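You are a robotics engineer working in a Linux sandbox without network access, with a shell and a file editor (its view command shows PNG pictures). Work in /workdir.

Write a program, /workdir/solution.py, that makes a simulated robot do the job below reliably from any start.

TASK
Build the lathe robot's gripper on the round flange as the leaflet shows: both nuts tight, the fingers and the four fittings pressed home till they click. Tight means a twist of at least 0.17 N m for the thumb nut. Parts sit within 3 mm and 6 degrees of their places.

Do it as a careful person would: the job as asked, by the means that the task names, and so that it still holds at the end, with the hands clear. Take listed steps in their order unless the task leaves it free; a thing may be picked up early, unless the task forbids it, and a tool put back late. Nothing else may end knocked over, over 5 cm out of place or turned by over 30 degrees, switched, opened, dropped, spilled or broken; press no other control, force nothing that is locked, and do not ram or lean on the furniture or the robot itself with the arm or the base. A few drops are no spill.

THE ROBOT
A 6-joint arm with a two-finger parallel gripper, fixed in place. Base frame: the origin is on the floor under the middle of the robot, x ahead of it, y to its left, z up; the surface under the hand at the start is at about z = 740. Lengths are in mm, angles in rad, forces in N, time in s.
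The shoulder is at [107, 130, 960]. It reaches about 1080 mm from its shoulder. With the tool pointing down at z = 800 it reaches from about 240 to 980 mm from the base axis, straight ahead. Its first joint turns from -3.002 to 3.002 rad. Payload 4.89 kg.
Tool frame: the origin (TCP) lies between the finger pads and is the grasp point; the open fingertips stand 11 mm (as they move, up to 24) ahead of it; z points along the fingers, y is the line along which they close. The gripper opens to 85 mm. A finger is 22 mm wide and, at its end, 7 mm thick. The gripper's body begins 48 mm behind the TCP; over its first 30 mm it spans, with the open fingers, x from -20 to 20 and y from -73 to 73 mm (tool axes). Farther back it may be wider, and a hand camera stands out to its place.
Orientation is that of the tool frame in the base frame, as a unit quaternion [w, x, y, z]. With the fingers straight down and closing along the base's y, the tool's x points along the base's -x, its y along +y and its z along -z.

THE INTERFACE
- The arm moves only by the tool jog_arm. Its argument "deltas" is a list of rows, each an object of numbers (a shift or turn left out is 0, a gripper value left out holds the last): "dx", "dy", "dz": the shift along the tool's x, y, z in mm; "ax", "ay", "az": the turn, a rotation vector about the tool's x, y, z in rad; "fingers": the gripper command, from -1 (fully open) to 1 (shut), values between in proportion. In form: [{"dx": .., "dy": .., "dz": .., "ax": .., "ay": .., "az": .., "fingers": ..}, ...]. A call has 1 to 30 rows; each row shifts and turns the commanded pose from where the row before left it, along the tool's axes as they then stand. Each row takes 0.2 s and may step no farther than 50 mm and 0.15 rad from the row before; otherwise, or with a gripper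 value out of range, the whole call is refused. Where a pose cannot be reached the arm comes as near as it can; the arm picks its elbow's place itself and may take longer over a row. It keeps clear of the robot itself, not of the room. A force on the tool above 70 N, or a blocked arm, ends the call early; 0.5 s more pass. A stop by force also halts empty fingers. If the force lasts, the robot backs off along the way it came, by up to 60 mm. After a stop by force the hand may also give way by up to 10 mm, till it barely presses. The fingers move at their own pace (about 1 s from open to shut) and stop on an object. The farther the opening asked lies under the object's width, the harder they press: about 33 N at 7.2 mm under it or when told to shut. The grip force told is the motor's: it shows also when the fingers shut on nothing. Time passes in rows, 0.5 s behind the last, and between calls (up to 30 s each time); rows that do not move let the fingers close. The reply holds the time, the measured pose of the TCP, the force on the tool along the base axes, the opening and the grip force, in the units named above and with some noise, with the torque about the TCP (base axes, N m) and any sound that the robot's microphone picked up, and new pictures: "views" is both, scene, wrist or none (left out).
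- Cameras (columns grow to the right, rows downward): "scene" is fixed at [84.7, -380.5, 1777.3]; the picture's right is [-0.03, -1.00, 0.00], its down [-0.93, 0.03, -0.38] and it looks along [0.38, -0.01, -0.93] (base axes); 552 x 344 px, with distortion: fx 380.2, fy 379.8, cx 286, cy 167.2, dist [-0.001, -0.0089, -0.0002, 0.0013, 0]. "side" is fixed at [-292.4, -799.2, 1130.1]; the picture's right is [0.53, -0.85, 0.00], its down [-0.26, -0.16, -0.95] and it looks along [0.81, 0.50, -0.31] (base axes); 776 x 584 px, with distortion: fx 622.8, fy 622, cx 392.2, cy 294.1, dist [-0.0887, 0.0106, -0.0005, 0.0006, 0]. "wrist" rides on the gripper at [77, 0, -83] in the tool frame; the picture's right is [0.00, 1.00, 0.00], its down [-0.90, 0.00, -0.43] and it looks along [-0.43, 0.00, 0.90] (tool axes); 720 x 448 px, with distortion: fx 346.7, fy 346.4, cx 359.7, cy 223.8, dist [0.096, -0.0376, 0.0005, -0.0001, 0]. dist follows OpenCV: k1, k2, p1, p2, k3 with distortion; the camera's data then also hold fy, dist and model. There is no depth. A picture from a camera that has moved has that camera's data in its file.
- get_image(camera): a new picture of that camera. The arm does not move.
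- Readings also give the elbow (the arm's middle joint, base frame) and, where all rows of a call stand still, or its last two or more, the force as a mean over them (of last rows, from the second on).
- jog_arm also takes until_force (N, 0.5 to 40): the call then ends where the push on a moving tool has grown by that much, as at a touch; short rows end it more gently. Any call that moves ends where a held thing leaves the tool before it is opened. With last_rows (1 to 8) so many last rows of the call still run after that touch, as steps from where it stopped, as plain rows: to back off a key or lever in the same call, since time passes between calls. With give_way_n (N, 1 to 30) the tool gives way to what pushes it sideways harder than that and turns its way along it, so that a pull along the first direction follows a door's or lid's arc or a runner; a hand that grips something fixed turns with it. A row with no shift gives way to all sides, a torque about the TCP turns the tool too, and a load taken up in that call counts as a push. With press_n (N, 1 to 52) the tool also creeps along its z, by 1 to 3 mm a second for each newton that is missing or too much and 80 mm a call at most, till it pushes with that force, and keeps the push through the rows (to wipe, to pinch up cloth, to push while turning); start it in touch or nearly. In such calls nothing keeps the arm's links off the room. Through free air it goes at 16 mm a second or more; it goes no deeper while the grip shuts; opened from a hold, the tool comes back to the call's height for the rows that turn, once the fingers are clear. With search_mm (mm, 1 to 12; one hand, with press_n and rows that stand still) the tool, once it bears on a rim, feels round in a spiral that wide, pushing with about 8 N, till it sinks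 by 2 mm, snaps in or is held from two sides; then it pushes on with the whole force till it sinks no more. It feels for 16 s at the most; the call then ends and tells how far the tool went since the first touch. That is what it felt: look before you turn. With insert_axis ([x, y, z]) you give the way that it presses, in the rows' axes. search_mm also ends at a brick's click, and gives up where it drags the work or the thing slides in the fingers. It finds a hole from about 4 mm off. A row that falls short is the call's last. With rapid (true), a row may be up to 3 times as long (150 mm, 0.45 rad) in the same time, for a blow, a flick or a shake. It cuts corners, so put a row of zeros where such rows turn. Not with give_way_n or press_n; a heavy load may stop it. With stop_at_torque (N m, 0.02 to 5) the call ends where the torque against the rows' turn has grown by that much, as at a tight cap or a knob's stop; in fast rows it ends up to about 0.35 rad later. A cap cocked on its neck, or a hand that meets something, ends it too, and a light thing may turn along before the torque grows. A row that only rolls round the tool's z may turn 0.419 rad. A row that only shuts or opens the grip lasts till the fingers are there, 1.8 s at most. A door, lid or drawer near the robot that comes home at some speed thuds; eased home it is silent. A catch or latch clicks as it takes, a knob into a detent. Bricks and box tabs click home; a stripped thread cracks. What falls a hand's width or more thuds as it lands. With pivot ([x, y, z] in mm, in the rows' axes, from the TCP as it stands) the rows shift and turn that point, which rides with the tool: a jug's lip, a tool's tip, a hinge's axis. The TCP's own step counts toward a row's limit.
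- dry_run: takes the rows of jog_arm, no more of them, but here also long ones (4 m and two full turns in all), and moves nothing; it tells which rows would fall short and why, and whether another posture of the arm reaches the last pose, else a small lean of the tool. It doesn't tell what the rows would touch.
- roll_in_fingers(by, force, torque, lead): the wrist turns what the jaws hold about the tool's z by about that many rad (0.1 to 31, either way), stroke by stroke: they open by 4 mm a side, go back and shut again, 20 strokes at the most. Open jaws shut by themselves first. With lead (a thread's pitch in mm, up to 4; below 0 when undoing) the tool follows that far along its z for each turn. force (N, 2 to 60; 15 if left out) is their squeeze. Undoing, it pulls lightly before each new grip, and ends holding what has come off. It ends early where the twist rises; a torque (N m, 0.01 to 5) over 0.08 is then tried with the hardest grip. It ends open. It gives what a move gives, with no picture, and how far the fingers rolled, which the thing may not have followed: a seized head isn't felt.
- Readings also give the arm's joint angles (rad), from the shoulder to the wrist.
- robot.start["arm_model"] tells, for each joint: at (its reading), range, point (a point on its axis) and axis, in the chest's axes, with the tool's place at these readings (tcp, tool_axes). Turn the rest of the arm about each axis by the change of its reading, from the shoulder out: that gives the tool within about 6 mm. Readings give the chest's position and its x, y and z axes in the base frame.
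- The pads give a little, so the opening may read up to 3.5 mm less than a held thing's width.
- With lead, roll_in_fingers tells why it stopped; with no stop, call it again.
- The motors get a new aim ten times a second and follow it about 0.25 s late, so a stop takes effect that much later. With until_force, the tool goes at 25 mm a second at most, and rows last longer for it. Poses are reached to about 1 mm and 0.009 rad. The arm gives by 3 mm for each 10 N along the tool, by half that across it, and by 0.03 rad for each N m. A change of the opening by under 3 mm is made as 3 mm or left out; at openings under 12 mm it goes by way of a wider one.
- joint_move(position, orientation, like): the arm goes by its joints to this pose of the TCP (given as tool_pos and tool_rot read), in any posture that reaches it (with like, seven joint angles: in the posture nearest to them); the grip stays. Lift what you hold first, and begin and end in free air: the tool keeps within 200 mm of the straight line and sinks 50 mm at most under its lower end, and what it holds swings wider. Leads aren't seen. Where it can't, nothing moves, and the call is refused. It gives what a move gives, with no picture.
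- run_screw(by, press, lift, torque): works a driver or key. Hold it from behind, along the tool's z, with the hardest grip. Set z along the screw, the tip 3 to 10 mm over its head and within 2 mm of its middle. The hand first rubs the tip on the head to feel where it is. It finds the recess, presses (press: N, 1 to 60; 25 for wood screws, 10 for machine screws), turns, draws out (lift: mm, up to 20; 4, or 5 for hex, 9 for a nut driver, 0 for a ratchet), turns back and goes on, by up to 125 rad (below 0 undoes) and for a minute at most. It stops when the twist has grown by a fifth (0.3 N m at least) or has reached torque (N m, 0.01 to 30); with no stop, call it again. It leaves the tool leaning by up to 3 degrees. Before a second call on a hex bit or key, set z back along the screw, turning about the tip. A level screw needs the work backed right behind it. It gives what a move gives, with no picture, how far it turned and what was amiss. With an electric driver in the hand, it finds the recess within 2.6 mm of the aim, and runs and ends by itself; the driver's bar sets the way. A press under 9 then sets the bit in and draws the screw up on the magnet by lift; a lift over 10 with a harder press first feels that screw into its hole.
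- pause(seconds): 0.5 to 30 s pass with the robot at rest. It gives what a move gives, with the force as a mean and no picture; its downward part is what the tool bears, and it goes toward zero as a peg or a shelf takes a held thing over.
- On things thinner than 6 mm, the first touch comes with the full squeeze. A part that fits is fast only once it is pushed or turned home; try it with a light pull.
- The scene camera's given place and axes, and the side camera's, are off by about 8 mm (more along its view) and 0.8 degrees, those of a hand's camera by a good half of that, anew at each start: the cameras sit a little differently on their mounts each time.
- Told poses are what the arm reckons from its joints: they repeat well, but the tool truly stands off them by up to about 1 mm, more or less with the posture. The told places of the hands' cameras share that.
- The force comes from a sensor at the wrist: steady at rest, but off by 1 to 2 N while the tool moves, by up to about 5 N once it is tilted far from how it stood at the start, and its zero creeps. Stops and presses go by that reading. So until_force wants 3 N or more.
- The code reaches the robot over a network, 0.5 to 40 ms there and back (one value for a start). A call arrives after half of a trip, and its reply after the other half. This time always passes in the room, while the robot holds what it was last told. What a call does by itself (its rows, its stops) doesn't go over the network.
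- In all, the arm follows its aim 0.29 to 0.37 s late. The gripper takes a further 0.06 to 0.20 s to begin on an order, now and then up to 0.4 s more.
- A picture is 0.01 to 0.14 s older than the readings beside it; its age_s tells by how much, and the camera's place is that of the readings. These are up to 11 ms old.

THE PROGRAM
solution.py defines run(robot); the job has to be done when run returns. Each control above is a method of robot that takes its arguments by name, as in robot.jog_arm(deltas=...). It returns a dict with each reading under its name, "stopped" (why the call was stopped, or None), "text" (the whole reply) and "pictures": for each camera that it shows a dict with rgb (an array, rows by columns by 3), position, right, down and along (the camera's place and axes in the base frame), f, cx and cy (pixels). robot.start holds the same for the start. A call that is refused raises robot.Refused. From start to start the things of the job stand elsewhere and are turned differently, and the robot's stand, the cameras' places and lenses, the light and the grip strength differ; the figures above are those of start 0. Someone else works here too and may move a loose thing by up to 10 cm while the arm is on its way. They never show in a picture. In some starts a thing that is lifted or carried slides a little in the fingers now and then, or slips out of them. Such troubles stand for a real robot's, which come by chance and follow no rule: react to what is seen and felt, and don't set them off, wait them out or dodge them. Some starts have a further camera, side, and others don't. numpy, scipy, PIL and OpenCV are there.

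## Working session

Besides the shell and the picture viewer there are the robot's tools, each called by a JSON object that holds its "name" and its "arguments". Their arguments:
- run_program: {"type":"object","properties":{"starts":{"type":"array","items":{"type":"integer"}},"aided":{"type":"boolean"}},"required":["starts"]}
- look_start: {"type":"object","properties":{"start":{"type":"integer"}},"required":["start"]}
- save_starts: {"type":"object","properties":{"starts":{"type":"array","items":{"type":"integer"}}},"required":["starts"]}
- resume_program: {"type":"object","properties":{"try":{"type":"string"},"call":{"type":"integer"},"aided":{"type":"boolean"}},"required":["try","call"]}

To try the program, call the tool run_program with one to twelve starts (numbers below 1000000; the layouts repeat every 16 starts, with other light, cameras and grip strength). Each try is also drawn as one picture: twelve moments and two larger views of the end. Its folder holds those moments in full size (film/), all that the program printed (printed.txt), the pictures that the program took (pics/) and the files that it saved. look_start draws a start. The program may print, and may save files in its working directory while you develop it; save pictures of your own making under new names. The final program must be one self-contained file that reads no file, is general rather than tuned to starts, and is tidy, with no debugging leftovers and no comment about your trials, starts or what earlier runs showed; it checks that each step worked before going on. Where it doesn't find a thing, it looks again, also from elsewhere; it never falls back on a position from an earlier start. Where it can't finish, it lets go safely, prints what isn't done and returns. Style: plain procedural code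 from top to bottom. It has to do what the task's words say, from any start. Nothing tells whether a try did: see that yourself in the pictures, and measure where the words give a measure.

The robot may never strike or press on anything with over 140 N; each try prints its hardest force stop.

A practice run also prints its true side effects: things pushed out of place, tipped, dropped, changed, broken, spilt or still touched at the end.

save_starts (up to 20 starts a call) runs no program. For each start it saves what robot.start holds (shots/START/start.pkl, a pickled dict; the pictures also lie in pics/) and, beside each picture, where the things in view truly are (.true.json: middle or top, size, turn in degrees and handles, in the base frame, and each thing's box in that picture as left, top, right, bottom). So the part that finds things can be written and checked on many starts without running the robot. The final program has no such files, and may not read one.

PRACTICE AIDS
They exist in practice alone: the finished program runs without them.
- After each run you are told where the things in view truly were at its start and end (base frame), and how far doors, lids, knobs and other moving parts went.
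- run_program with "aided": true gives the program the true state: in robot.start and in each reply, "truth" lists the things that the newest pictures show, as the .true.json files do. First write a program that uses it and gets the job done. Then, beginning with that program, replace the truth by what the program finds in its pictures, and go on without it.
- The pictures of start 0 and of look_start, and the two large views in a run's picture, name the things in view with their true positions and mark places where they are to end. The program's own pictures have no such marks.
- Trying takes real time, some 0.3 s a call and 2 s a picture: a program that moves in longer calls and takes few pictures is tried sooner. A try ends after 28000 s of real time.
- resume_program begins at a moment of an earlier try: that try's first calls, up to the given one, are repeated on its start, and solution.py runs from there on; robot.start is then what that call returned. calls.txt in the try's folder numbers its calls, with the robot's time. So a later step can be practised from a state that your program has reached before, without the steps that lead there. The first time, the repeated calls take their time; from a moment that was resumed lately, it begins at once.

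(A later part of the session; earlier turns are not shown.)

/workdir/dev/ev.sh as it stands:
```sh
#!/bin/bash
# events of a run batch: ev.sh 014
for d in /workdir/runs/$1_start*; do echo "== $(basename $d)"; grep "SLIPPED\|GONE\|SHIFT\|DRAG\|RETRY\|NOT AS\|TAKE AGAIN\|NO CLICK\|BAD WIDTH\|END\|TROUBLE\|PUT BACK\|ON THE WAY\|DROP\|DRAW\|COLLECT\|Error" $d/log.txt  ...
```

{"name": "run_program", "arguments": {"starts": [64,65,66,68,69,70,71,72,73,74,75,76]}}

```text
start 64: the program ran to its end; ended at 1067 s after 560 calls; force stops 0; side effects: none; picture: runs/017_start64/film.png
truly, at the start (base frame, mm): coil spring middle [528.0, -80.0, 747.0], turned -7.0 degrees; cylinder housing middle [425.0, -221.0, 755.0], turned -149.0 degrees; piston middle [775.0, -152.0, 758.0], turned -176.0 degrees; jaw guide middle [615.0, -212.0, 752.0], turned 60.0 degrees; brass wedge middle [757.0, -222.0, 748.0], turned 81.0 degrees; cover plate middle [652.0, 4.0, 744.0], turned -56.0 degrees; sliding jaw middle [592.0, -337.0, 761.0], turned 31.0 degrees; grip pad middle [361.0, -371.0, 756.0], turned 38.0 degrees; sliding jaw middle [309.0, -510.0, 761.0], turned -20.0 degrees; grip pad middle [127.0, -534.0, 756.0], turned -129.0 degrees; gripper finger middle [400.0, -697.0, 764.0], turned 105.0 degrees; thumb nut middle [409.0, -419.0, 756.0], turned 38.0 degrees; gripper finger middle [330.0, -695.0, 764.0], turned -152.0 degrees; thumb nut middle [224.0, -561.0, 756.0], turned -13.0 degrees; red air valve middle [407.0, -607.0, 760.0], turned -120.0 degrees; brass nozzle middle [394.0, -560.0, 784.0], turned -135.0 degrees
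truly, at the end (base frame, mm): coil spring middle [488.0, -346.0, 783.0], turned -52.0 degrees; cylinder housing middle [488.0, -346.0, 791.0], turned 45.0 degrees; piston middle [488.0, -346.0, 808.0], turned 140.0 degrees; jaw guide middle [488.0, -346.0, 818.0], turned 45.0 degrees; brass wedge middle [488.0, -346.0, 820.0], turned 45.0 degrees; cover plate middle [488.0, -346.0, 834.0], turned -135.0 degrees; sliding jaw middle [473.0, -360.0, 833.0], turned -135.0 degrees; grip pad middle [476.0, -358.0, 874.0], turned -135.0 degrees; sliding jaw middle [503.0, -331.0, 833.0], turned 45.0 degrees; grip pad middle [501.0, -334.0, 874.0], turned 46.0 degrees; gripper finger middle [472.0, -362.0, 862.0], turned -135.0 degrees; thumb nut middle [451.0, -383.0, 854.0], turned -143.0 degrees; gripper finger middle [505.0, -330.0, 862.0], turned 45.0 degrees; thumb nut middle [525.0, -310.0, 854.0], turned -74.0 degrees; red air valve middle [429.0, -332.0, 783.0], turned -121.0 degrees; brass nozzle middle [547.0, -361.0, 802.0], turned -102.0 degrees
The gripper is built.

start 65: the program ran to its end; ended at 1099 s after 588 calls; force stops 0; side effects: none; picture: runs/017_start65/film.png
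truly, at the start (base frame, mm): coil spring middle [647.0, -321.0, 747.0], turned -129.0 degrees; cylinder housing middle [640.0, -144.0, 755.0], turned 178.0 degrees; piston middle [842.0, -281.0, 758.0], turned 1.0 degrees; jaw guide middle [435.0, -229.0, 752.0], turned 3.0 degrees; brass wedge middle [706.0, -51.0, 748.0], turned 46.0 degrees; cover plate middle [838.0, -180.0, 744.0], turned 41.0 degrees; sliding jaw middle [495.0, -621.0, 761.0], turned 138.0 degrees; grip pad middle [590.0, -493.0, 756.0], turned -171.0 degrees; sliding jaw middle [286.0, -579.0, 761.0], turned 94.0 degrees; grip pad middle [223.0, -380.0, 756.0], turned 126.0 degrees; gripper finger middle [373.0, -400.0, 764.0], turned -66.0 degrees; thumb nut middle [300.0, -700.0, 756.0], turned -137.0 degrees; gripper finger middle [526.0, -713.0, 764.0], turned -43.0 degrees; thumb nut middle [139.0, -544.0, 756.0], turned -39.0 degrees; red air valve middle [436.0, -360.0, 760.0], turned -56.0 degrees; brass nozzle middle [430.0, -596.0, 784.0], turned -135.0 degrees
truly, at the end (base frame, mm): coil spring middle [523.0, -381.0, 783.0], turned -97.0 degrees; cylinder housing middle [523.0, -381.0, 791.0], turned 45.0 degrees; piston middle [523.0, -382.0, 808.0], turned -11.0 degrees; jaw guide middle [523.0, -381.0, 818.0], turned -135.0 degrees; brass wedge middle [522.0, -382.0, 820.0], turned -135.0 degrees; cover plate middle [523.0, -381.0, 834.0], turned -135.0 degrees; sliding jaw middle [508.0, -396.0, 833.0], turned -135.0 degrees; grip pad middle [511.0, -393.0, 874.0], turned -135.0 degrees; sliding jaw middle [538.0, -367.0, 833.0], turned 45.0 degrees; grip pad middle [535.0, -370.0, 874.0], turned 44.0 degrees; gripper finger middle [506.0, -398.0, 862.0], turned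 -135.0 degrees; thumb nut middle [487.0, -418.0, 854.0], turned 123.0 degrees; gripper finger middle [539.0, -365.0, 862.0], turned 45.0 degrees; thumb nut middle [560.0, -345.0, 854.0], turned -98.0 degrees; red air valve middle [464.0, -368.0, 783.0], turned -101.0 degrees; brass nozzle middle [583.0, -396.0, 802.0], turned -104.0 degrees
The gripper is built.

start 66: the program ran to its end; ended at 1362 s after 734 calls; force stops 0; side effects: none; picture: runs/017_start66/film.png
truly, at the start (base frame, mm): coil spring middle [960.0, -293.0, 747.0], turned -51.0 degrees; cylinder housing middle [596.0, -162.0, 755.0], turned 61.0 degrees; piston middle [821.0, -172.0, 758.0], turned 171.0 degrees; jaw guide middle [446.0, -312.0, 752.0], turned -153.0 degrees; brass wedge middle [779.0, -342.0, 748.0], turned 22.0 degrees; cover plate middle [681.0, -294.0, 744.0], turned -129.0 degrees; sliding jaw middle [334.0, -620.0, 761.0], turned 138.0 degrees; grip pad middle [611.0, -752.0, 756.0], turned 5.0 degrees; sliding jaw middle [476.0, -532.0, 761.0], turned -176.0 degrees; grip pad middle [243.0, -572.0, 756.0], turned 78.0 degrees; gripper finger middle [648.0, -505.0, 764.0], turned -7.0 degrees; thumb nut middle [543.0, -529.0, 756.0], turned 168.0 degrees; gripper finger middle [414.0, -433.0, 764.0], turned 131.0 degrees; thumb nut middle [263.0, -699.0, 756.0], turned 30.0 degrees; red air valve middle [542.0, -262.0, 760.0], turned 92.0 degrees; brass nozzle middle [465.0, -631.0, 784.0], turned -135.0 degrees
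truly, at the end (base frame, mm): coil spring middle [558.0, -416.0, 783.0], turned -59.0 degrees; cylinder housing middle [559.0, -416.0, 791.0], turned 45.0 degrees; piston middle [559.0, -416.0, 808.0], turned 141.0 degrees; jaw guide middle [559.0, -417.0, 818.0], turned 45.0 degrees; brass wedge middle [559.0, -417.0, 820.0], turned -137.0 degrees; cover plate middle [559.0, -417.0, 834.0], turned -135.0 degrees; sliding jaw middle [574.0, -402.0, 833.0], turned 45.0 degrees; grip pad middle [570.0, -404.0, 874.0], turned 45.0 degrees; sliding jaw middle [543.0, -432.0, 833.0], turned -135.0 degrees; grip pad middle [546.0, -428.0, 874.0], turned -135.0 degrees; gripper finger middle [542.0, -433.0, 862.0], turned -135.0 degrees; thumb nut middle [522.0, -454.0, 854.0], turned 133.0 degrees; gripper finger middle [575.0, -400.0, 862.0], turned 45.0 degrees; thumb nut middle [596.0, -380.0, 854.0], turned -29.0 degrees; red air valve middle [499.0, -403.0, 783.0], turned 77.0 degrees; brass nozzle middle [618.0, -431.0, 802.0], turned -105.0 degrees
The gripper is built.

start 68: the program ran to its end; ended at 1219 s after 637 calls; force stops 0; side effects: none; picture: runs/017_start68/film.png
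truly, at the start (base frame, mm): coil spring middle [710.0, -285.0, 747.0], turned -114.0 degrees; cylinder housing middle [967.0, -156.0, 755.0], turned -159.0 degrees; piston middle [829.0, -160.0, 758.0], turned 154.0 degrees; jaw guide middle [840.0, -347.0, 752.0], turned -81.0 degrees; brass wedge middle [894.0, -98.0, 748.0], turned 92.0 degrees; cover plate middle [586.0, -341.0, 744.0], turned 8.0 degrees; sliding jaw middle [533.0, -801.0, 761.0], turned 52.0 degrees; grip pad middle [467.0, -734.0, 756.0], turned -151.0 degrees; sliding jaw middle [364.0, -581.0, 761.0], turned 138.0 degrees; grip pad middle [691.0, -626.0, 756.0], turned -157.0 degrees; gripper finger middle [730.0, -187.0, 764.0], turned -149.0 degrees; thumb nut middle [402.0, -618.0, 756.0], turned 150.0 degrees; gripper finger middle [479.0, -548.0, 764.0], turned 171.0 degrees; thumb nut middle [478.0, -427.0, 756.0], turned -68.0 degrees; red air valve middle [649.0, -800.0, 760.0], turned 60.0 degrees; brass nozzle middle [606.0, -631.0, 784.0], turned -135.0 degrees
truly, at the end (base frame, mm): coil spring middle [700.0, -417.0, 783.0], turned -69.0 degrees; cylinder housing middle [700.0, -417.0, 791.0], turned -135.0 degrees; piston middle [700.0, -417.0, 808.0], turned 126.0 degrees; jaw guide middle [700.0, -417.0, 818.0], turned 45.0 degrees; brass wedge middle [699.0, -418.0, 820.0], turned -135.0 degrees; cover plate middle [700.0, -417.0, 834.0], turned 45.0 degrees; sliding jaw middle [715.0, -402.0, 833.0], turned 45.0 degrees; grip pad middle [713.0, -405.0, 874.0], turned 44.0 degrees; sliding jaw middle [685.0, -432.0, 833.0], turned -135.0 degrees; grip pad middle [687.0, -430.0, 874.0], turned -135.0 degrees; gripper finger middle [716.0, -401.0, 862.0], turned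 44.0 degrees; thumb nut middle [737.0, -380.0, 854.0], turned -134.0 degrees; gripper finger middle [683.0, -434.0, 862.0], turned -135.0 degrees; thumb nut middle [663.0, -454.0, 854.0], turned -161.0 degrees; red air valve middle [641.0, -403.0, 783.0], turned 75.0 degrees; brass nozzle middle [759.0, -431.0, 802.0], turned -121.0 degrees
The gripper is built.

start 69: the program ran to its end; ended at 1136 s after 602 calls; force stops 0; side effects: none; picture: runs/017_start69/film.png
truly, at the start (base frame, mm): coil spring middle [776.0, -172.0, 747.0], turned -41.0 degrees; cylinder housing middle [497.0, -182.0, 755.0], turned -178.0 degrees; piston middle [813.0, -109.0, 758.0], turned 99.0 degrees; jaw guide middle [606.0, 10.0, 752.0], turned -49.0 degrees; brass wedge middle [683.0, -117.0, 748.0], turned 63.0 degrees; cover plate middle [645.0, -289.0, 744.0], turned 86.0 degrees; sliding jaw middle [273.0, -370.0, 761.0], turned -150.0 degrees; grip pad middle [386.0, -351.0, 756.0], turned 118.0 degrees; sliding jaw middle [151.0, -587.0, 761.0], turned -70.0 degrees; grip pad middle [345.0, -408.0, 756.0], turned 80.0 degrees; gripper finger middle [566.0, -433.0, 764.0], turned 47.0 degrees; thumb nut middle [405.0, -478.0, 756.0], turned 56.0 degrees; gripper finger middle [295.0, -427.0, 764.0], turned 65.0 degrees; thumb nut middle [239.0, -573.0, 756.0], turned -82.0 degrees; red air valve middle [612.0, -400.0, 760.0], turned 95.0 degrees; brass nozzle middle [394.0, -560.0, 784.0], turned -135.0 degrees
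truly, at the end (base frame, mm): coil spring middle [488.0, -347.0, 783.0], turned -85.0 degrees; cylinder housing middle [488.0, -347.0, 791.0], turned 45.0 degrees; piston middle [488.0, -346.0, 808.0], turned 60.0 degrees; jaw guide middle [488.0, -347.0, 818.0], turned -135.0 degrees; brass wedge middle [488.0, -347.0, 820.0], turned -135.0 degrees; cover plate middle [488.0, -347.0, 834.0], turned 45.0 degrees; sliding jaw middle [473.0, -361.0, 833.0], turned -135.0 degrees; grip pad middle [501.0, -334.0, 874.0], turned 45.0 degrees; sliding jaw middle [504.0, -332.0, 833.0], turned 45.0 degrees; grip pad middle [475.0, -358.0, 874.0], turned -135.0 degrees; gripper finger middle [505.0, -330.0, 862.0], turned 45.0 degrees; thumb nut middle [451.0, -383.0, 854.0], turned -17.0 degrees; gripper finger middle [471.0, -363.0, 862.0], turned -135.0 degrees; thumb nut middle [525.0, -310.0, 854.0], turned -138.0 degrees; red air valve middle [429.0, -332.0, 783.0], turned 81.0 degrees; brass nozzle middle [547.0, -360.0, 802.0], turned -104.0 degrees
The gripper is built.

start 70: the program ran to its end; ended at 1230 s after 645 calls; force stops 0; side effects: none; picture: runs/017_start70/film.png
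truly, at the start (base frame, mm): coil spring middle [705.0, -401.0, 747.0], turned 67.0 degrees; cylinder housing middle [734.0, -260.0, 755.0], turned 9.0 degrees; piston middle [1025.0, -276.0, 758.0], turned -56.0 degrees; jaw guide middle [945.0, -111.0, 752.0], turned 130.0 degrees; brass wedge middle [846.0, -111.0, 748.0], turned 26.0 degrees; cover plate middle [868.0, -385.0, 744.0], turned 170.0 degrees; sliding jaw middle [536.0, -722.0, 761.0], turned 13.0 degrees; grip pad middle [471.0, -615.0, 756.0], turned -65.0 degrees; sliding jaw middle [607.0, -609.0, 761.0], turned -108.0 degrees; grip pad middle [564.0, -561.0, 756.0], turned -74.0 degrees; gripper finger middle [452.0, -331.0, 764.0], turned -29.0 degrees; thumb nut middle [585.0, -655.0, 756.0], turned -78.0 degrees; gripper finger middle [754.0, -487.0, 764.0], turned -40.0 degrees; thumb nut middle [444.0, -491.0, 756.0], turned -141.0 degrees; red air valve middle [642.0, -320.0, 760.0], turned -177.0 degrees; brass nozzle middle [501.0, -666.0, 784.0], turned -135.0 degrees
truly, at the end (base frame, mm): cylinder housing middle [594.0, -453.0, 791.0], turned -135.0 degrees; piston middle [594.0, -452.0, 808.0], turned -98.0 degrees; jaw guide middle [594.0, -452.0, 818.0], turned 45.0 degrees; brass wedge middle [594.0, -452.0, 820.0], turned -135.0 degrees; cover plate middle [595.0, -453.0, 834.0], turned 45.0 degrees; sliding jaw middle [609.0, -437.0, 833.0], turned 45.0 degrees; grip pad middle [583.0, -464.0, 874.0], turned -135.0 degrees; sliding jaw middle [580.0, -466.0, 833.0], turned -135.0 degrees; grip pad middle [607.0, -440.0, 874.0], turned 45.0 degrees; gripper finger middle [611.0, -436.0, 862.0], turned 45.0 degrees; thumb nut middle [631.0, -416.0, 854.0], turned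 -168.0 degrees; gripper finger middle [579.0, -468.0, 862.0], turned -135.0 degrees; thumb nut middle [557.0, -489.0, 854.0], turned 129.0 degrees; red air valve middle [535.0, -438.0, 783.0], turned 169.0 degrees; brass nozzle middle [654.0, -466.0, 802.0], turned -121.0 degrees; blue air valve middle [580.0, -393.0, 783.0], turned -53.0 degrees
The gripper is built.

start 71: the program ran to its end; ended at 690 s after 454 calls; force stops 0; side effects: none; picture: runs/017_start71/film.png
truly, at the start (base frame, mm): coil spring middle [706.0, -270.0, 747.0], turned 41.0 degrees; cylinder housing middle [1023.0, -275.0, 755.0], turned 87.0 degrees; piston middle [668.0, -210.0, 758.0], turned 132.0 degrees; jaw guide middle [812.0, 62.0, 752.0], turned 94.0 degrees; brass wedge middle [909.0, -82.0, 748.0], turned 87.0 degrees; cover plate middle [726.0, -83.0, 744.0], turned 17.0 degrees; sliding jaw middle [479.0, -375.0, 761.0], turned -73.0 degrees; grip pad middle [625.0, -501.0, 756.0], turned 99.0 degrees; sliding jaw middle [438.0, -328.0, 761.0], turned -119.0 degrees; grip pad middle [372.0, -358.0, 756.0], turned -107.0 degrees; gripper finger middle [494.0, -148.0, 764.0], turned -126.0 degrees; thumb nut middle [540.0, -647.0, 756.0], turned -167.0 degrees; gripper finger middle [313.0, -626.0, 764.0], turned 101.0 degrees; thumb nut middle [309.0, -370.0, 756.0], turned 30.0 degrees; red air valve middle [593.0, -465.0, 760.0], turned 98.0 degrees; brass nozzle middle [500.0, -525.0, 784.0], turned -135.0 degrees
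truly, at the end (base frame, mm): coil spring middle [594.0, -310.0, 783.0], turned -167.0 degrees; cylinder housing middle [594.0, -311.0, 791.0], turned -135.0 degrees; piston middle [594.0, -311.0, 808.0], turned 147.0 degrees; jaw guide middle [594.0, -311.0, 818.0], turned -135.0 degrees; brass wedge middle [594.0, -311.0, 820.0], turned -136.0 degrees; cover plate middle [594.0, -311.0, 834.0], turned 45.0 degrees; sliding jaw middle [578.0, -326.0, 833.0], turned -135.0 degrees; grip pad middle [625.0, -501.0, 756.0], turned 99.0 degrees; sliding jaw middle [609.0, -296.0, 833.0], turned 45.0 degrees; grip pad middle [372.0, -358.0, 756.0], turned -107.0 degrees; gripper finger middle [494.0, -148.0, 764.0], turned -126.0 degrees; thumb nut middle [540.0, -647.0, 756.0], turned -167.0 degrees; gripper finger middle [313.0, -626.0, 764.0], turned 101.0 degrees; thumb nut middle [374.0, -428.0, 750.0], turned -137.0 degrees; red air valve middle [535.0, -297.0, 783.0], turned 100.0 degrees; brass nozzle middle [653.0, -325.0, 802.0], turned -121.0 degrees
Not done: a nut did not become tight. Still to fit: nut, nut, finger, finger, pad, pad.

start 72: the program ran to its end; ended at 1202 s after 614 calls; force stops 0; side effects: none; picture: runs/017_start72/film.png
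truly, at the start (base frame, mm): coil spring middle [937.0, -191.0, 747.0], turned 32.0 degrees; cylinder housing middle [645.0, -63.0, 755.0], turned -27.0 degrees; piston middle [859.0, -254.0, 758.0], turned -146.0 degrees; jaw guide middle [464.0, -235.0, 752.0], turned 93.0 degrees; brass wedge middle [778.0, -36.0, 748.0], turned 22.0 degrees; cover plate middle [807.0, -170.0, 744.0], turned -136.0 degrees; sliding jaw middle [351.0, -419.0, 761.0], turned 69.0 degrees; grip pad middle [393.0, -689.0, 756.0], turned -118.0 degrees; sliding jaw middle [681.0, -372.0, 761.0], turned -174.0 degrees; grip pad middle [275.0, -476.0, 756.0], turned 162.0 degrees; gripper finger middle [409.0, -437.0, 764.0], turned 42.0 degrees; thumb nut middle [508.0, -624.0, 756.0], turned 29.0 degrees; gripper finger middle [456.0, -470.0, 764.0], turned 89.0 degrees; thumb nut middle [366.0, -622.0, 756.0], turned 42.0 degrees; red air valve middle [731.0, -274.0, 760.0], turned 20.0 degrees; brass nozzle middle [500.0, -525.0, 784.0], turned -135.0 degrees
truly, at the end (base frame, mm): coil spring middle [594.0, -311.0, 783.0], turned 47.0 degrees; cylinder housing middle [595.0, -311.0, 791.0], turned 45.0 degrees; piston middle [594.0, -311.0, 808.0], turned -158.0 degrees; jaw guide middle [594.0, -311.0, 818.0], turned -135.0 degrees; brass wedge middle [594.0, -312.0, 820.0], turned 45.0 degrees; cover plate middle [595.0, -311.0, 834.0], turned -135.0 degrees; sliding jaw middle [579.0, -326.0, 833.0], turned -136.0 degrees; grip pad middle [607.0, -299.0, 874.0], turned 45.0 degrees; sliding jaw middle [610.0, -296.0, 833.0], turned 45.0 degrees; grip pad middle [582.0, -324.0, 874.0], turned -136.0 degrees; gripper finger middle [611.0, -295.0, 862.0], turned 45.0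 degrees; thumb nut middle [557.0, -348.0, 854.0], turned -61.0 degrees; gripper finger middle [578.0, -327.0, 862.0], turned -136.0 degrees; thumb nut middle [631.0, -274.0, 854.0], turned 118.0 degrees; red air valve middle [535.0, -297.0, 783.0], turned 7.0 degrees; brass nozzle middle [653.0, -325.0, 802.0], turned -120.0 degrees
The gripper is built.

start 73: the program ran to its end; ended at 1316 s after 696 calls; force stops 0; side effects: none; picture: runs/017_start73/film.png
truly, at the start (base frame, mm): coil spring middle [526.0, -291.0, 747.0], turned 168.0 degrees; cylinder housing middle [562.0, -108.0, 755.0], turned 131.0 degrees; piston middle [862.0, -308.0, 758.0], turned 120.0 degrees; jaw guide middle [646.0, -305.0, 752.0], turned -165.0 degrees; brass wedge middle [627.0, -16.0, 748.0], turned -21.0 degrees; cover plate middle [729.0, -131.0, 744.0], turned -30.0 degrees; sliding jaw middle [363.0, -251.0, 761.0], turned -108.0 degrees; grip pad middle [248.0, -509.0, 756.0], turned -99.0 degrees; sliding jaw middle [94.0, -686.0, 761.0], turned -166.0 degrees; grip pad middle [306.0, -521.0, 756.0], turned 63.0 degrees; gripper finger middle [236.0, -413.0, 764.0], turned -44.0 degrees; thumb nut middle [333.0, -407.0, 756.0], turned -32.0 degrees; gripper finger middle [171.0, -722.0, 764.0], turned 22.0 degrees; thumb nut middle [192.0, -456.0, 756.0], turned -160.0 degrees; red air valve middle [386.0, -504.0, 760.0], turned -29.0 degrees; brass nozzle middle [359.0, -596.0, 784.0], turned -135.0 degrees
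truly, at the end (base frame, mm): coil spring middle [453.0, -381.0, 783.0], turned 61.0 degrees; cylinder housing middle [453.0, -381.0, 791.0], turned 45.0 degrees; piston middle [453.0, -381.0, 808.0], turned 45.0 degrees; jaw guide middle [453.0, -381.0, 818.0], turned 45.0 degrees; brass wedge middle [453.0, -381.0, 820.0], turned -135.0 degrees; cover plate middle [453.0, -381.0, 834.0], turned -135.0 degrees; sliding jaw middle [437.0, -397.0, 833.0], turned -135.0 degrees; grip pad middle [465.0, -368.0, 874.0], turned 45.0 degrees; sliding jaw middle [468.0, -366.0, 833.0], turned 45.0 degrees; grip pad middle [440.0, -394.0, 874.0], turned -136.0 degrees; gripper finger middle [436.0, -398.0, 862.0], turned -135.0 degrees; thumb nut middle [416.0, -418.0, 854.0], turned -136.0 degrees; gripper finger middle [469.0, -364.0, 862.0], turned 45.0 degrees; thumb nut middle [489.0, -345.0, 854.0], turned 141.0 degrees; red air valve middle [393.0, -368.0, 783.0], turned -15.0 degrees; brass nozzle middle [512.0, -396.0, 802.0], turned -119.0 degrees
The gripper is built.

start 74: the program ran to its end; ended at 1134 s after 642 calls; force stops 0; side effects: none; picture: runs/017_start74/film.png
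truly, at the start (base frame, mm): coil spring middle [686.0, 14.0, 747.0], turned -11.0 degrees; cylinder housing middle [619.0, -120.0, 755.0], turned 54.0 degrees; piston middle [789.0, 62.0, 758.0], turned 94.0 degrees; jaw guide middle [735.0, -198.0, 752.0], turned -151.0 degrees; brass wedge middle [893.0, -174.0, 748.0], turned 115.0 degrees; cover plate middle [824.0, -271.0, 744.0], turned -124.0 degrees; sliding jaw middle [537.0, -592.0, 761.0], turned 157.0 degrees; grip pad middle [435.0, -247.0, 756.0], turned 111.0 degrees; sliding jaw middle [761.0, -354.0, 761.0], turned -160.0 degrees; grip pad middle [607.0, -446.0, 756.0], turned -72.0 degrees; gripper finger middle [683.0, -434.0, 764.0], turned 5.0 degrees; thumb nut middle [274.0, -445.0, 756.0], turned -48.0 degrees; gripper finger middle [422.0, -633.0, 764.0], turned 126.0 degrees; thumb nut middle [559.0, -422.0, 756.0], turned 50.0 degrees; red air valve middle [476.0, -416.0, 760.0], turned -35.0 degrees; brass nozzle middle [500.0, -525.0, 784.0], turned -135.0 degrees
truly, at the end (base frame, mm): coil spring middle [594.0, -311.0, 783.0], turned 5.0 degrees; cylinder housing middle [594.0, -311.0, 791.0], turned 45.0 degrees; piston middle [594.0, -311.0, 808.0], turned 49.0 degrees; jaw guide middle [594.0, -310.0, 818.0], turned -135.0 degrees; brass wedge middle [595.0, -310.0, 820.0], turned -135.0 degrees; cover plate middle [595.0, -311.0, 834.0], turned -135.0 degrees; sliding jaw middle [609.0, -295.0, 833.0], turned 45.0 degrees; grip pad middle [606.0, -298.0, 874.0], turned 45.0 degrees; sliding jaw middle [579.0, -326.0, 833.0], turned -135.0 degrees; grip pad middle [582.0, -324.0, 874.0], turned -135.0 degrees; gripper finger middle [578.0, -327.0, 862.0], turned -135.0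 degrees; thumb nut middle [631.0, -274.0, 854.0], turned 25.0 degrees; gripper finger middle [611.0, -294.0, 862.0], turned 45.0 degrees; thumb nut middle [557.0, -348.0, 854.0], turned 169.0 degrees; red air valve middle [535.0, -297.0, 783.0], turned -18.0 degrees; brass nozzle middle [653.0, -325.0, 802.0], turned -120.0 degrees
The gripper is built.

start 75: the program ran to its end; ended at 936 s after 521 calls; force stops 0; side effects: none; picture: runs/017_start75/film.png
truly, at the start (base frame, mm): coil spring middle [707.0, -15.0, 747.0], turned 139.0 degrees; cylinder housing middle [587.0, -115.0, 755.0], turned 153.0 degrees; piston middle [811.0, -40.0, 758.0], turned -74.0 degrees; jaw guide middle [773.0, -236.0, 752.0], turned 6.0 degrees; brass wedge middle [470.0, -282.0, 748.0], turned -14.0 degrees; cover plate middle [958.0, -87.0, 744.0], turned 118.0 degrees; sliding jaw middle [331.0, -553.0, 761.0], turned -94.0 degrees; grip pad middle [368.0, -372.0, 756.0], turned 19.0 degrees; sliding jaw middle [236.0, -445.0, 761.0], turned -18.0 degrees; grip pad middle [211.0, -577.0, 756.0], turned -146.0 degrees; gripper finger middle [504.0, -452.0, 764.0], turned 137.0 degrees; thumb nut middle [555.0, -441.0, 756.0], turned -136.0 degrees; gripper finger middle [408.0, -539.0, 764.0], turned 171.0 degrees; thumb nut middle [617.0, -431.0, 756.0], turned -21.0 degrees; red air valve middle [534.0, -233.0, 760.0], turned -175.0 degrees; brass nozzle middle [465.0, -560.0, 784.0], turned -135.0 degrees
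truly, at the end (base frame, mm): coil spring middle [559.0, -346.0, 783.0], turned 156.0 degrees; cylinder housing middle [559.0, -347.0, 791.0], turned 45.0 degrees; piston middle [559.0, -347.0, 808.0], turned -97.0 degrees; jaw guide middle [559.0, -347.0, 818.0], turned -135.0 degrees; brass wedge middle [559.0, -347.0, 820.0], turned -135.0 degrees; cover plate middle [558.0, -346.0, 852.0], turned 45.0 degrees; sliding jaw middle [544.0, -362.0, 833.0], turned -135.0 degrees; grip pad middle [368.0, -372.0, 756.0], turned 19.0 degrees; sliding jaw middle [575.0, -331.0, 833.0], turned 45.0 degrees; grip pad middle [211.0, -577.0, 756.0], turned -146.0 degrees; gripper finger middle [256.0, -721.0, 764.0], turned 15.0 degrees; thumb nut middle [779.0, -226.0, 756.0], turned -45.0 degrees; gripper finger middle [408.0, -539.0, 764.0], turned 171.0 degrees; thumb nut middle [652.0, -127.0, 756.0], turned 44.0 degrees; red air valve middle [499.0, -332.0, 783.0], turned -174.0 degrees; brass nozzle middle [618.0, -360.0, 802.0], turned -121.0 degrees
Not done: the cover could not be picked up. Still to fit: cover, nut, nut, finger, finger, pad, pad.

start 76: the program ran to its end; ended at 1312 s after 691 calls; force stops 0; side effects: none; picture: runs/017_start76/film.png
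truly, at the start (base frame, mm): coil spring middle [920.0, -428.0, 747.0], turned -122.0 degrees; cylinder housing middle [591.0, -229.0, 755.0], turned 91.0 degrees; piston middle [877.0, -169.0, 758.0], turned -110.0 degrees; jaw guide middle [780.0, -275.0, 752.0], turned -109.0 degrees; brass wedge middle [912.0, -278.0, 748.0], turned -56.0 degrees; cover plate middle [848.0, -392.0, 744.0], turned -146.0 degrees; sliding jaw middle [347.0, -442.0, 761.0], turned 70.0 degrees; grip pad middle [737.0, -540.0, 756.0], turned 129.0 degrees; sliding jaw middle [425.0, -458.0, 761.0], turned 99.0 degrees; grip pad middle [459.0, -418.0, 756.0], turned -35.0 degrees; gripper finger middle [344.0, -711.0, 764.0], turned -74.0 degrees; thumb nut middle [541.0, -321.0, 756.0], turned 140.0 degrees; gripper finger middle [618.0, -663.0, 764.0], turned -57.0 degrees; thumb nut middle [540.0, -742.0, 756.0], turned -8.0 degrees; red air valve middle [293.0, -505.0, 760.0], turned -107.0 degrees; brass nozzle middle [536.0, -631.0, 784.0], turned -135.0 degrees
truly, at the end (base frame, mm): coil spring middle [629.0, -417.0, 783.0], turned -93.0 degrees; cylinder housing middle [630.0, -417.0, 791.0], turned 45.0 degrees; piston middle [630.0, -417.0, 808.0], turned -141.0 degrees; jaw guide middle [630.0, -417.0, 818.0], turned -135.0 degrees; brass wedge middle [629.0, -418.0, 820.0], turned -135.0 degrees; cover plate middle [629.0, -417.0, 834.0], turned 45.0 degrees; sliding jaw middle [645.0, -402.0, 833.0], turned 45.0 degrees; grip pad middle [642.0, -405.0, 874.0], turned 45.0 degrees; sliding jaw middle [615.0, -432.0, 833.0], turned -135.0 degrees; grip pad middle [618.0, -430.0, 874.0], turned -135.0 degrees; gripper finger middle [646.0, -401.0, 862.0],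 turned 45.0 degrees; thumb nut middle [593.0, -454.0, 854.0], turned 35.0 degrees; gripper finger middle [614.0, -434.0, 862.0], turned -135.0 degrees; thumb nut middle [666.0, -380.0, 854.0], turned 55.0 degrees; red air valve middle [570.0, -403.0, 783.0], turned -78.0 degrees; brass nozzle middle [689.0, -431.0, 802.0], turned -120.0 degrees
The gripper is built.
```

```bash
cd /workdir; bash dev/ev.sh 017; grep -n "" runs/017_start71/log.txt | tail -75 | cut -c1-230
```

```text
== 017_start64
END 1067.1 real 1045
== 017_start65
SHIFT finger 28.0 [480. 70. -36.] 1.0 [10.03 10.03];END 1099.3 real 1146
== 017_start66
SHIFT spring 21.04 [-480. -90. -36.] 1.0 [10.03 10.03];SLIPPED spring [-0.19 -1.08 55.7 ] [-480.61 -89.31 -36. ];SHIFT spring 21.04 [-400. -130. -36.] 1.0 [1.11 0.81];SLIPPED jaw guide [ 4.67 -123.38 54.2 ] [ 5.43 -153.53 -36. ];SLIPPED nut [408.42 -9.39 -5.9 ] [408.35 -9.18 -36. ];SHIFT pad 26.0 [460. 30. -36.] 1.0 [10.03 10.03];END 1361.9 real 1696
== 017_start68
SHIFT red valve 15.95 [500. -50. -36.] 1.0 [20.02 20.02];SHIFT housing 56.0 [500. -50. -36.] 1.0 [10.03 10.03];SHIFT jaw 13.9 [500. -50. -36.] 1.0 [10.03 10.03];DRAW OUT 3.2;END 1219.1 real 1418
== 017_start69
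SHIFT finger 28.0 [-240. 70. -36.] 1.0 [0.81 0.81];SHIFT pad 26.0 [ 260. -150. -36.] 1.0 [10.03 10.03];END 1136.4 real 1167
== 017_start70
SHIFT piston 9.97 [-260. -50. -36.] 1.0 [30.01 30.01];NOT AS IT WAS wedge;GONE wedge;SHIFT pad 26.0 [ 200. -130. -36.] 1.0 [0.81 0.81];END 1229.7 real 1419
== 017_start71
DRAG housing [-103.92 60. 0. ];SLIPPED wedge [-291.6 45.42 -5.79] [-385.19 60.69 -36. ];TROUBLE a nut did not become tight;END 690.0 real 721
== 017_start72
SHIFT jaw 13.9 [-220. -110. -36.] 1.0 [0.81 0.81];END 1201.6 real 1322
== 017_start73
SLIPPED orange fitting [31.6 52.11 78.6 ] [308.29 84.87 -31. ];SHIFT orange fitting 13.96 [-520.01 -89.94 -29.02] 0.0 [13.75 10.03];BAD WIDTH 0.0;SHIFT orange fitting 13.96 [-520.01 -89.94 -29.02] 0.0 [6.09 0.81];SHIFT orange fitting 13.96 [-500. -70. -36.] 1.0 [60. 30.01];SLIPPED pad [136.4 -6.83 40.5 ] [203.63 -5.4 -36. ];END 1316.2 real 1450
== 017_start74
NOT AS IT WAS wedge;GONE wedge;SLIPPED wedge [-325.62 45.97 -6.2 ] [-325.71 45.78 -36. ];SHIFT finger 28.0 [480. 110. -36.] 1.0 [20.02 20.02];END 1133.5 real 1115
== 017_start75
SHIFT jaw guide 56.0 [-229.77 75.89 27. ] 0.0 [50. 40.01];TOUCHED ON THE WAY DOWN;SHIFT jaw guide 56.0 [-240. 70. -36.] 1.0 [50.03 40.01];SLIPPED cover [-0.34 0.55 97.94] [-465.67 99.47 -36. ];SHIFT nut 21.94 [-240. 70. -36.] 1.0 [0.81 0.81];SHIFT nut 21.94 [-220. -90. -36.] 1.0 [0.81 0.81];SHIFT finger 28.0 [480. 50. -36.] 1.0 [20.02 20.02];TROUBLE the cover could not be picked up;END 935.8 real 1300
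== 017_start76
SHIFT spring 21.04 [-340. -150. -36.] 1.0 [10.03 10.03];PUT BACK;SLIPPED housing [-106.21 -159.96 -6.1 ] [-106.21 -159.96 -36. ];BAD WIDTH 0.0;GONE jaw;SLIPPED jaw [ 131.27 -117.51 24.51] [ 217.29 -182.34 -36. ];SHIFT jaw 24.0 [260. -70. -36.] 1.0 [35.81 40.01];END 1312.3 real 1552
537:    604.0 [717.2 -83.  831.7] [-1.2, -0.5, -0.4] 25.2  
538:photo 100
539:  # first cover 100 [-253.93  -67.8   -36.  ] 152.0 found 0.61 ['cover/1.0/16:0.61', 'finger/1.0/-90:-0.05 finger/0.0/126:-0.05 finger/0.0/38:-0.07', 'finger/1.0/121:-0.06 finger/0.0/133:-0.08 finger/0.0/133:-0.08']
540:    606.9 [717.1 -83.  831.9] [-0.9, 0.1, -0.3] 65.2  
541:    608.4 [725.1 -84.  832.2] [-0.8, -0.2, -0.3] 65.2  
542:    609.4 [725.4 -84.1 791.3] [-1.0, -0.7, -0.6] 65.2  
543:photo 101
544:  # last cover 101 [-253.74  -67.61  -36.  ] 152.0 found 0.65 1.0
545:    611.4 [725.4 -84.2 769.9] [-0.1, -0.2, -0.6] 65.2  
546:    612.2 [725.1 -84.2 771. ] [-0.7, 0.0, -0.1] 65.2  
547:    613.0 [725.5 -82.9 771. ] [-0.8, 0.7, -0.8] 65.2  
548:    614.0 [725.  -83.1 761.7] [-0.3, 0.0, -0.4] 65.2  
549:    615.9 [725.  -83.1 761.9] [0.0, 0.0, -0.4] 56.0  
550:    616.7 [725.1 -83.2 791.2] [-0.2, -0.1, -1.2] 56.0  
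551:photo 102
552:  # hand cover 102 [-253.78  -67.98   -6.24] 151.7 found 0.63 [ 0.  -0.1 -0.2] -0.0
553:    619.5 [ 593.6 -310.3  902. ] [-0.4, 0.3, -1.7] 56.0  
554:    620.3 [ 593.7 -310.1  901.7] [-0.4, 0.6, -2.0] 56.0  
555:photo 103
556:  # hand cover 103 [ -0.56  -0.81 104.27] 179.7 found 0.6 [ 0.  -0.  -0.2] -0.0
557:  # drift [-0.46 -0.12] 0.49
558:    622.0 [ 592.8 -310.2  879.7] [-0.4, -0.2, -0.8] 56.0  
559:    622.8 [ 593.1 -311.2  879.2] [0.7, 0.2, -1.2] 56.0  
560:    624.6 [ 593.3 -311.3  851.7] [-0.4, 0.1, 3.3] 56.0  
561:foot -0.2 [-0.25 -0.34]
562:    626.0 [ 593.3 -311.3  850.8] [-0.2, -0.3, 0.0] 65.5  
563:    626.8 [ 593.  -311.1  876.7] [-0.1, 0.0, -1.1] 65.5  
564:photo 104
565:  # done cover 104 [ 0.32  0.02 53.86] 180.0 found 0.65 -0.1
566:STEP nut
567:    628.2 [ 593.2 -310.6  965.1] [-0.5, 0.2, -1.0] 65.5  
568:    631.7 [ 670.7 -304.3  965.1] [-0.7, 1.1, -0.4] 65.5  
569:photo 105
570:    633.1 [ 584.9 -389.1  965.1] [-0.1, 0.8, -0.6] 65.5  
571:photo 106
572:    635.4 [ 302.8 -361.7  965.5] [-0.2, -0.5, -0.3] 65.5  
573:    636.6 [ 302.8 -362.2  846.2] [-0.6, 0.4, -0.4] 65.5  
574:photo 107
575:  # first nut 107 [ 243.94 -160.29  -36.  ] 134.6 found 0.61 ['finger/1.0/-90:-0.05 finger/0.0/126:-0.05 finger/0.0/38:-0.07', 'finger/1.0/121:-0.06 finger/0.0/133:-0.08 finger/0.0/133:-0.08', 'nut/1.0/0:0.61 nut/0.2/18:0.26 n
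576:    638.5 [ 302.8 -362.3  846.2] [-0.7, 0.5, 0.0] 31.6  
577:    639.8 [ 307.  -368.9  846.4] [-0.9, 0.6, -0.7] 31.1  
578:    640.6 [ 307.3 -369.4  822.3] [-0.9, 0.6, -0.3] 31.1  
579:photo 108
580:  # last nut 108 [ 243.57 -160.06  -36.  ] 134.7 found 0.64 1.0
581:    641.6 [ 307.3 -369.5  801.5] [-0.7, -0.1, -0.1] 31.1  
582:    642.4 [ 307.1 -369.5  800.4] [-1.2, 0.0, -1.0] 31.1  
583:    643.2 [ 308.2 -369.5  800.7] [-1.0, -0.1, -0.6] 31.6  
584:    644.5 [ 308.1 -369.2  784.7] [-1.0, -0.2, 0.5] 31.1  
585:    645.7 [ 308.1 -369.1  784.8] [-1.1, -0.2, 0.2] 21.3  
586:    646.5 [ 308.2 -369.1  814.6] [-0.3, -0.1, -1.4] 21.3  
587:photo 109
588:  # hand nut 109 [ 243.37 -160.45   -5.75] 134.5 found 0.62 [ 0.   0.1 -0.2] -0.0
589:    647.8 [ 308.1 -369.3  844.8] [-0.2, -0.3, -1.4] 21.3  
590:    650.4 [ 557.  -346.8  924.1] [-1.5, -0.8, -1.0] 21.3  
591:    651.2 [ 556.9 -347.   921.9] [-0.6, -0.3, -0.8] 21.3  
592:photo 110
593:  # hand nut 110 [ 52.12  -0.53 101.54] 90.0 found 0.64 [-0.  -0.  -0.1] -0.0
594:  # drift [-0.34  0.24] 0.62
595:    652.9 [ 557.  -346.7  899.5] [-0.3, -0.3, -1.3] 21.3  
596:    653.7 [ 555.8 -346.8  899.2] [0.0, 0.1, -1.2] 21.3  
597:    655.0 [ 557.1 -346.9  890.3] [3.0, -1.2, -2.8] 21.3 stopped in row 1: the force on the tool changed by as much a 
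598:foot 7.5 [1.26 0.58]
599:    674.0 [ 556.  -341.4  892.2] [-0.2, 0.0, -0.5] 0.0 the grip shut on nothing heard: thud | fingers rolled: 1.047 | strokes: 1
600:    676.1 [ 556.  -341.4  892.2] [0.1, -0.2, -0.4] 0.0 the jaws are shut, and hold nothing fingers rolled: 0.0 | strokes: 0
601:    678.2 [ 556.  -341.4  892.2] [0.0, -0.1, -0.4] 0.0 the jaws are shut, and hold nothing fingers rolled: 0.0 | strokes: 0
602:    680.4 [ 556.  -341.4  892.2] [0.1, -0.2, -0.4] 0.0 the jaws are shut, and hold nothing fingers rolled: 0.0 | strokes: 0
603:    682.5 [ 556.  -341.4  892.2] [0.0, -0.3, -0.4] 0.0 the jaws are shut, and hold nothing fingers rolled: 0.0 | strokes: 0
604:    684.6 [ 556.  -341.4  892.2] [0.0, -0.2, -0.4] 0.0 the jaws are shut, and hold nothing fingers rolled: 0.0 | strokes: 0
605:    686.0 [ 556.  -341.4  892.2] [-0.2, -0.1, -0.4] 30.8  
606:    686.9 [ 556.  -341.5  924.9] [-0.7, 0.4, -1.0] 30.8  
607:TROUBLE a nut did not become tight
608:    688.1 [ 555.6 -341.1 1019.9] [-0.3, -0.3, -1.1] 30.8  
609:    690.0 [ 526.8 -245.8 1019.5] [-1.0, 0.3, -1.2] 30.8  
610:photo 111
611:END 690.0 real 721
```

```bash
cd /workdir && grep -h -A2 "^foot" runs/01[3457]_start*/log.txt | grep -B1 -A1 "fingers rolled" | grep "^foot\|^searched" | tr -s ' ' | sort -k2 -n | awk '{printf "%s; ", $0}' | cut -c1-3500; echo; tail -12 runs/017_start71/calls.txt | cut -c1-250; ls runs/017_start71 runs/017_start71/film
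```

```text
foot 4.27 [-1.27 0.7 ]; foot 4.93 [ 0.28 -0.73]; foot 5.6 [ 0.95 -0.05]; foot 5.6 [ 1.68 -0.61]; foot 5.6 [-0.11 -1.22]; foot 5.8 [ 0.4 -0.12]; foot 5.8 [-0.22 1.1 ]; foot 5.8 [-0.26 0.88]; foot 5.8 [-0.27 -0.42]; foot 5.8 [-0.4 1.06]; foot 5.8 [0.61 1.01]; foot 5.9 [ 0.02 -0.7 ]; foot 5.9 [ 1.21 -0. ]; foot 5.9 [-0.04 0.01]; foot 5.9 [-0.13 0.3 ]; foot 5.9 [-0.14 -0.21]; foot 5.9 [-0.16 -0.21]; foot 5.9 [-0.24 0.37]; foot 5.9 [-0.57 -0.47]; foot 5.9 [-0.76 0.33]; foot 5.9 [-0.85 0. ]; foot 5.9 [0.55 0.47]; foot 5.9 [0.56 0.17]; foot 5.9 [0.73 0.49]; foot 5.9 [1.1 0.74]; foot 6.0 [ 0.06 -0.47]; foot 6.0 [ 0.79 -0.58]; foot 6.0 [-0.17 0.54]; foot 6.0 [-0.65 -0.08]; foot 6.1 [ 0.01 -0.42]; foot 6.1 [ 0.04 -0.24]; foot 6.1 [-0.14 0.91]; foot 6.1 [-0.16 0.62]; foot 6.1 [-0.48 -0.98]; foot 6.1 [0.54 0.25]; foot 6.1 [0.61 0.88]; foot 6.2 [ 0.27 -0.53]; foot 6.2 [ 0.75 -0.38]; foot 6.2 [ 1.82 -0.19]; foot 6.2 [-0.33 0.3 ]; foot 6.2 [-0.52 -0.27]; foot 6.2 [-0.53 -0.06]; foot 6.2 [0.76 0.78]; foot 6.2 [1.21 0.59]; foot 6.3 [ 0.23 -0.04]; foot 6.3 [-0.5 -0.5]; foot 7.3 [ 0.7 -0.64]; foot 7.5 [1.26 0.58]; 

443 655.0 s jog_arm
444 674.0 s roll_in_fingers
445 676.1 s roll_in_fingers
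446 678.2 s roll_in_fingers
447 680.4 s roll_in_fingers
448 682.5 s roll_in_fingers
449 684.6 s roll_in_fingers
450 686.0 s jog_arm
451 686.9 s jog_arm
452 688.1 s jog_arm
453 690.0 s jog_arm
454 690.0 s get_image
runs/017_start71:
calls.txt
film
film.png
log.txt
pics
printed.txt
sheet0.jpg
sheet1.jpg
solution.py
views.pkl

runs/017_start71/film:
00_0s.png
01_29s.png
02_74s.png
03_102s.png
04_136s.png
05_172s.png
06_218s.png
07_272s.png
08_345s.png
09_460s.png
10_572s.png
11_690s.png
```

```bash
cd /workdir && grep -n -A45 "SLIPPED cover" runs/017_start75/log.txt | grep -v "thing" | cut -c1-200; grep -B8 "SLIPPED cover" runs/017_start75/log.txt | cut -c1-200;  grep "# any" runs/017_start*/log.txt | cut -c1-150
```

```text
562:SLIPPED cover [-0.34  0.55 97.94] [-465.67   99.47  -36.  ]
563-    682.8 [ 560.6 -346.7  899.1] [0.6, -0.1, 0.4] 65.3  
564-    683.7 [ 560.5 -346.5  924.5] [0.5, -0.3, 0.4] 65.3  
565-    684.9 [ 560.2 -346.5  965.3] [0.8, -0.6, -0.1] 65.3  
566-    688.3 [ 637.3 -338.2  965.2] [1.4, -0.8, 0.2] 65.3  
567-photo 109
568-    689.7 [ 552.5 -423.3  965.5] [2.6, -0.2, 0.4] 65.3  
569-photo 110
570-changed [  0.   0. -30.]
571-    693.7 [ 590.4 -324.6  965.5] [0.1, -0.8, 0.7] 65.3  
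572-    694.6 [ 589.5 -324.7  928. ] [0.4, -0.3, 0.9] 65.3  
573-photo 111
574-    698.4 [ 529.6 -325.1  928. ] [1.6, 0.0, 0.5] 65.3  
575-photo 112
576-    702.2 [ 549.2 -382.5  928.4] [0.8, 0.3, 1.0] 65.3  
577-photo 113
578-  # any cover 113 [  6.08  17.61 -21.67] 179.7 found 0.38 0.09
600-    736.0 [ 534.7 -421.9  928. ] [0.6, -0.1, 0.5] 65.3  
601-    737.1 [ 535.  -421.9  880.6] [-0.2, -0.1, 0.9] 65.3  
602-photo 114
603-SHIFT nut 21.94 [-240.   70.  -36.] 1.0 [0.81 0.81]
604-    748.2 [ 535.  -421.9  880.6] [0.2, 0.0, 0.8] 31.2  
605-    751.2 [ 552.  -446.9  880.2] [0.5, 0.5, 0.2] 31.2  
606-    752.3 [ 552.3 -447.1  821.8] [0.7, 0.5, 0.5] 31.2  
607-photo 115
photo 107
  # hand cover 107 [-467.08  100.2    -5.21] -107.0 found 0.58 [ 0.   0.1 -0.7] -0.0
    679.4 [ 558.4 -344.   901. ] [1.1, -0.8, 0.0] 56.0  
    680.2 [ 560.6 -346.5  900.9] [0.6, -0.2, -0.6] 56.0  
photo 108
  # hand cover 108 [-0.91  1.39 99.32] -179.8 found 0.58 [-0.   0.   3.5] -0.0
  # drift [-0.23 -0.12] 0.52
    681.0 [ 560.6 -346.7  899.2] [1.1, -0.1, 0.3] 16.0 stopped in row 1: the held thing left the tool; the commande 
SLIPPED cover [-0.34  0.55 97.94] [-465.67   99.47  -36.  ]
runs/017_start66/log.txt:  # any spring 54 [-6.31 39.84  0.07] 135.0 found 0.51 1.0
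runs/017_start66/log.txt:  # any jaw guide 86 [ -14.91 -119.2    -3.52] 138.1 found 0.32 0.19
runs/017_start73/log.txt:  # any orange fitting 25 [-69.23  56.72  -8.13] 15.2 found 0.36 -0.4
runs/017_start73/log.txt:  # any orange fitting 29 [-125.44   79.56  -29.52] 74.4 found 0.65 0.02
runs/017_start73/log.txt:  # any pad 151 [105.68  -1.34  72.7 ] -179.9 found 0.15 -1.0
runs/017_start73/log.txt:  # any pad 154 [ 69.23  -3.24 121.24] -1.0 found 0.17 -0.95
runs/017_start75/log.txt:  # any jaw guide 73 [-253.26   61.91   27.03] 52.9 found 0.71 -0.0
runs/017_start75/log.txt:  # any cover 113 [  6.08  17.61 -21.67] 179.7 found 0.38 0.09
runs/017_start75/log.txt:  # any cover 120 [  4.24  13.61 -25.43] -179.9 found 0.38 -0.36
runs/017_start75/log.txt:  # any cover 131 [  7.05  12.55 -15.1 ] -179.5 found 0.44 -0.17
runs/017_start76/log.txt:  # any jaw 106 [112.25 -55.98 160.46] -26.4 found 0.14 -0.95
```

```bash
cd /workdir && cat dev/pics.py; python dev/pics.py 017_start75:109,110,111,112 017_start71:110 017_start73:25; cp runs/017_start71/film/11_690s.png /tmp/a.png
```

```text
from lib import *
ims=[]
for a in sys.argv[1:]:
    run,ns=a.split(':');V=load(run)
    for n in map(int,ns.split(',')):
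        n=n if n>0 else max(V)+1+n
        im=bgr(restore(V,n));cv2.putText(im,f'{run} {n}',(4,440),0,0.6,(0,255,255),1)
        ims.append(cv2.resize(im,None,fx=0.8,fy=0.8,interpolation=cv2.INTER_AREA))
grid(ims,min(3,len(ims)),'/workdir/dev/o.png')
```

View /workdir/dev/o.png

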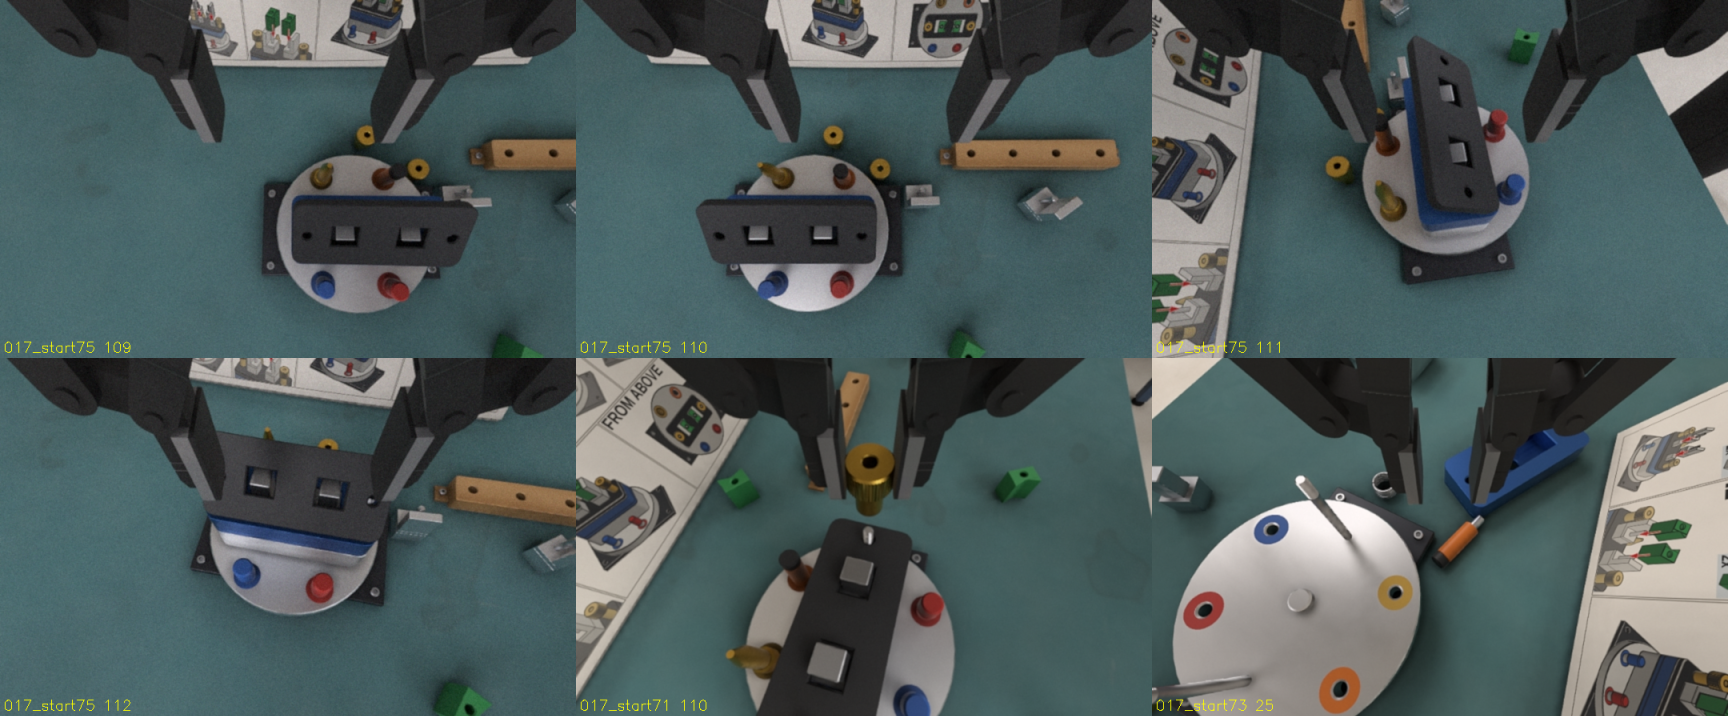

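```bash
cd /workdir && cat > solution.py <<'E'
import numpy as np, cv2
def run(robot):
    def pic(name):
        im = robot.get_image(camera='wrist')['pictures']['wrist']['rgb']; cv2.imwrite(name + '.png', im[::-1, ::-1, ::-1])
    def say(r): print(r['t'], r['tool_pos'], r['wrist_force'], r['torque'], r['grip_width'], r['stopped'])
    say(robot.start); pic('a')
    say(robot.pause(seconds=0.5))
    say(robot.jog_arm(deltas=[dict(dz=9)], until_force=6)); pic('b')
    say(robot.jog_arm(deltas=[dict(dz=0)] * 10, press_n=10)); pic('c')
E
```

```text
(no output)
```

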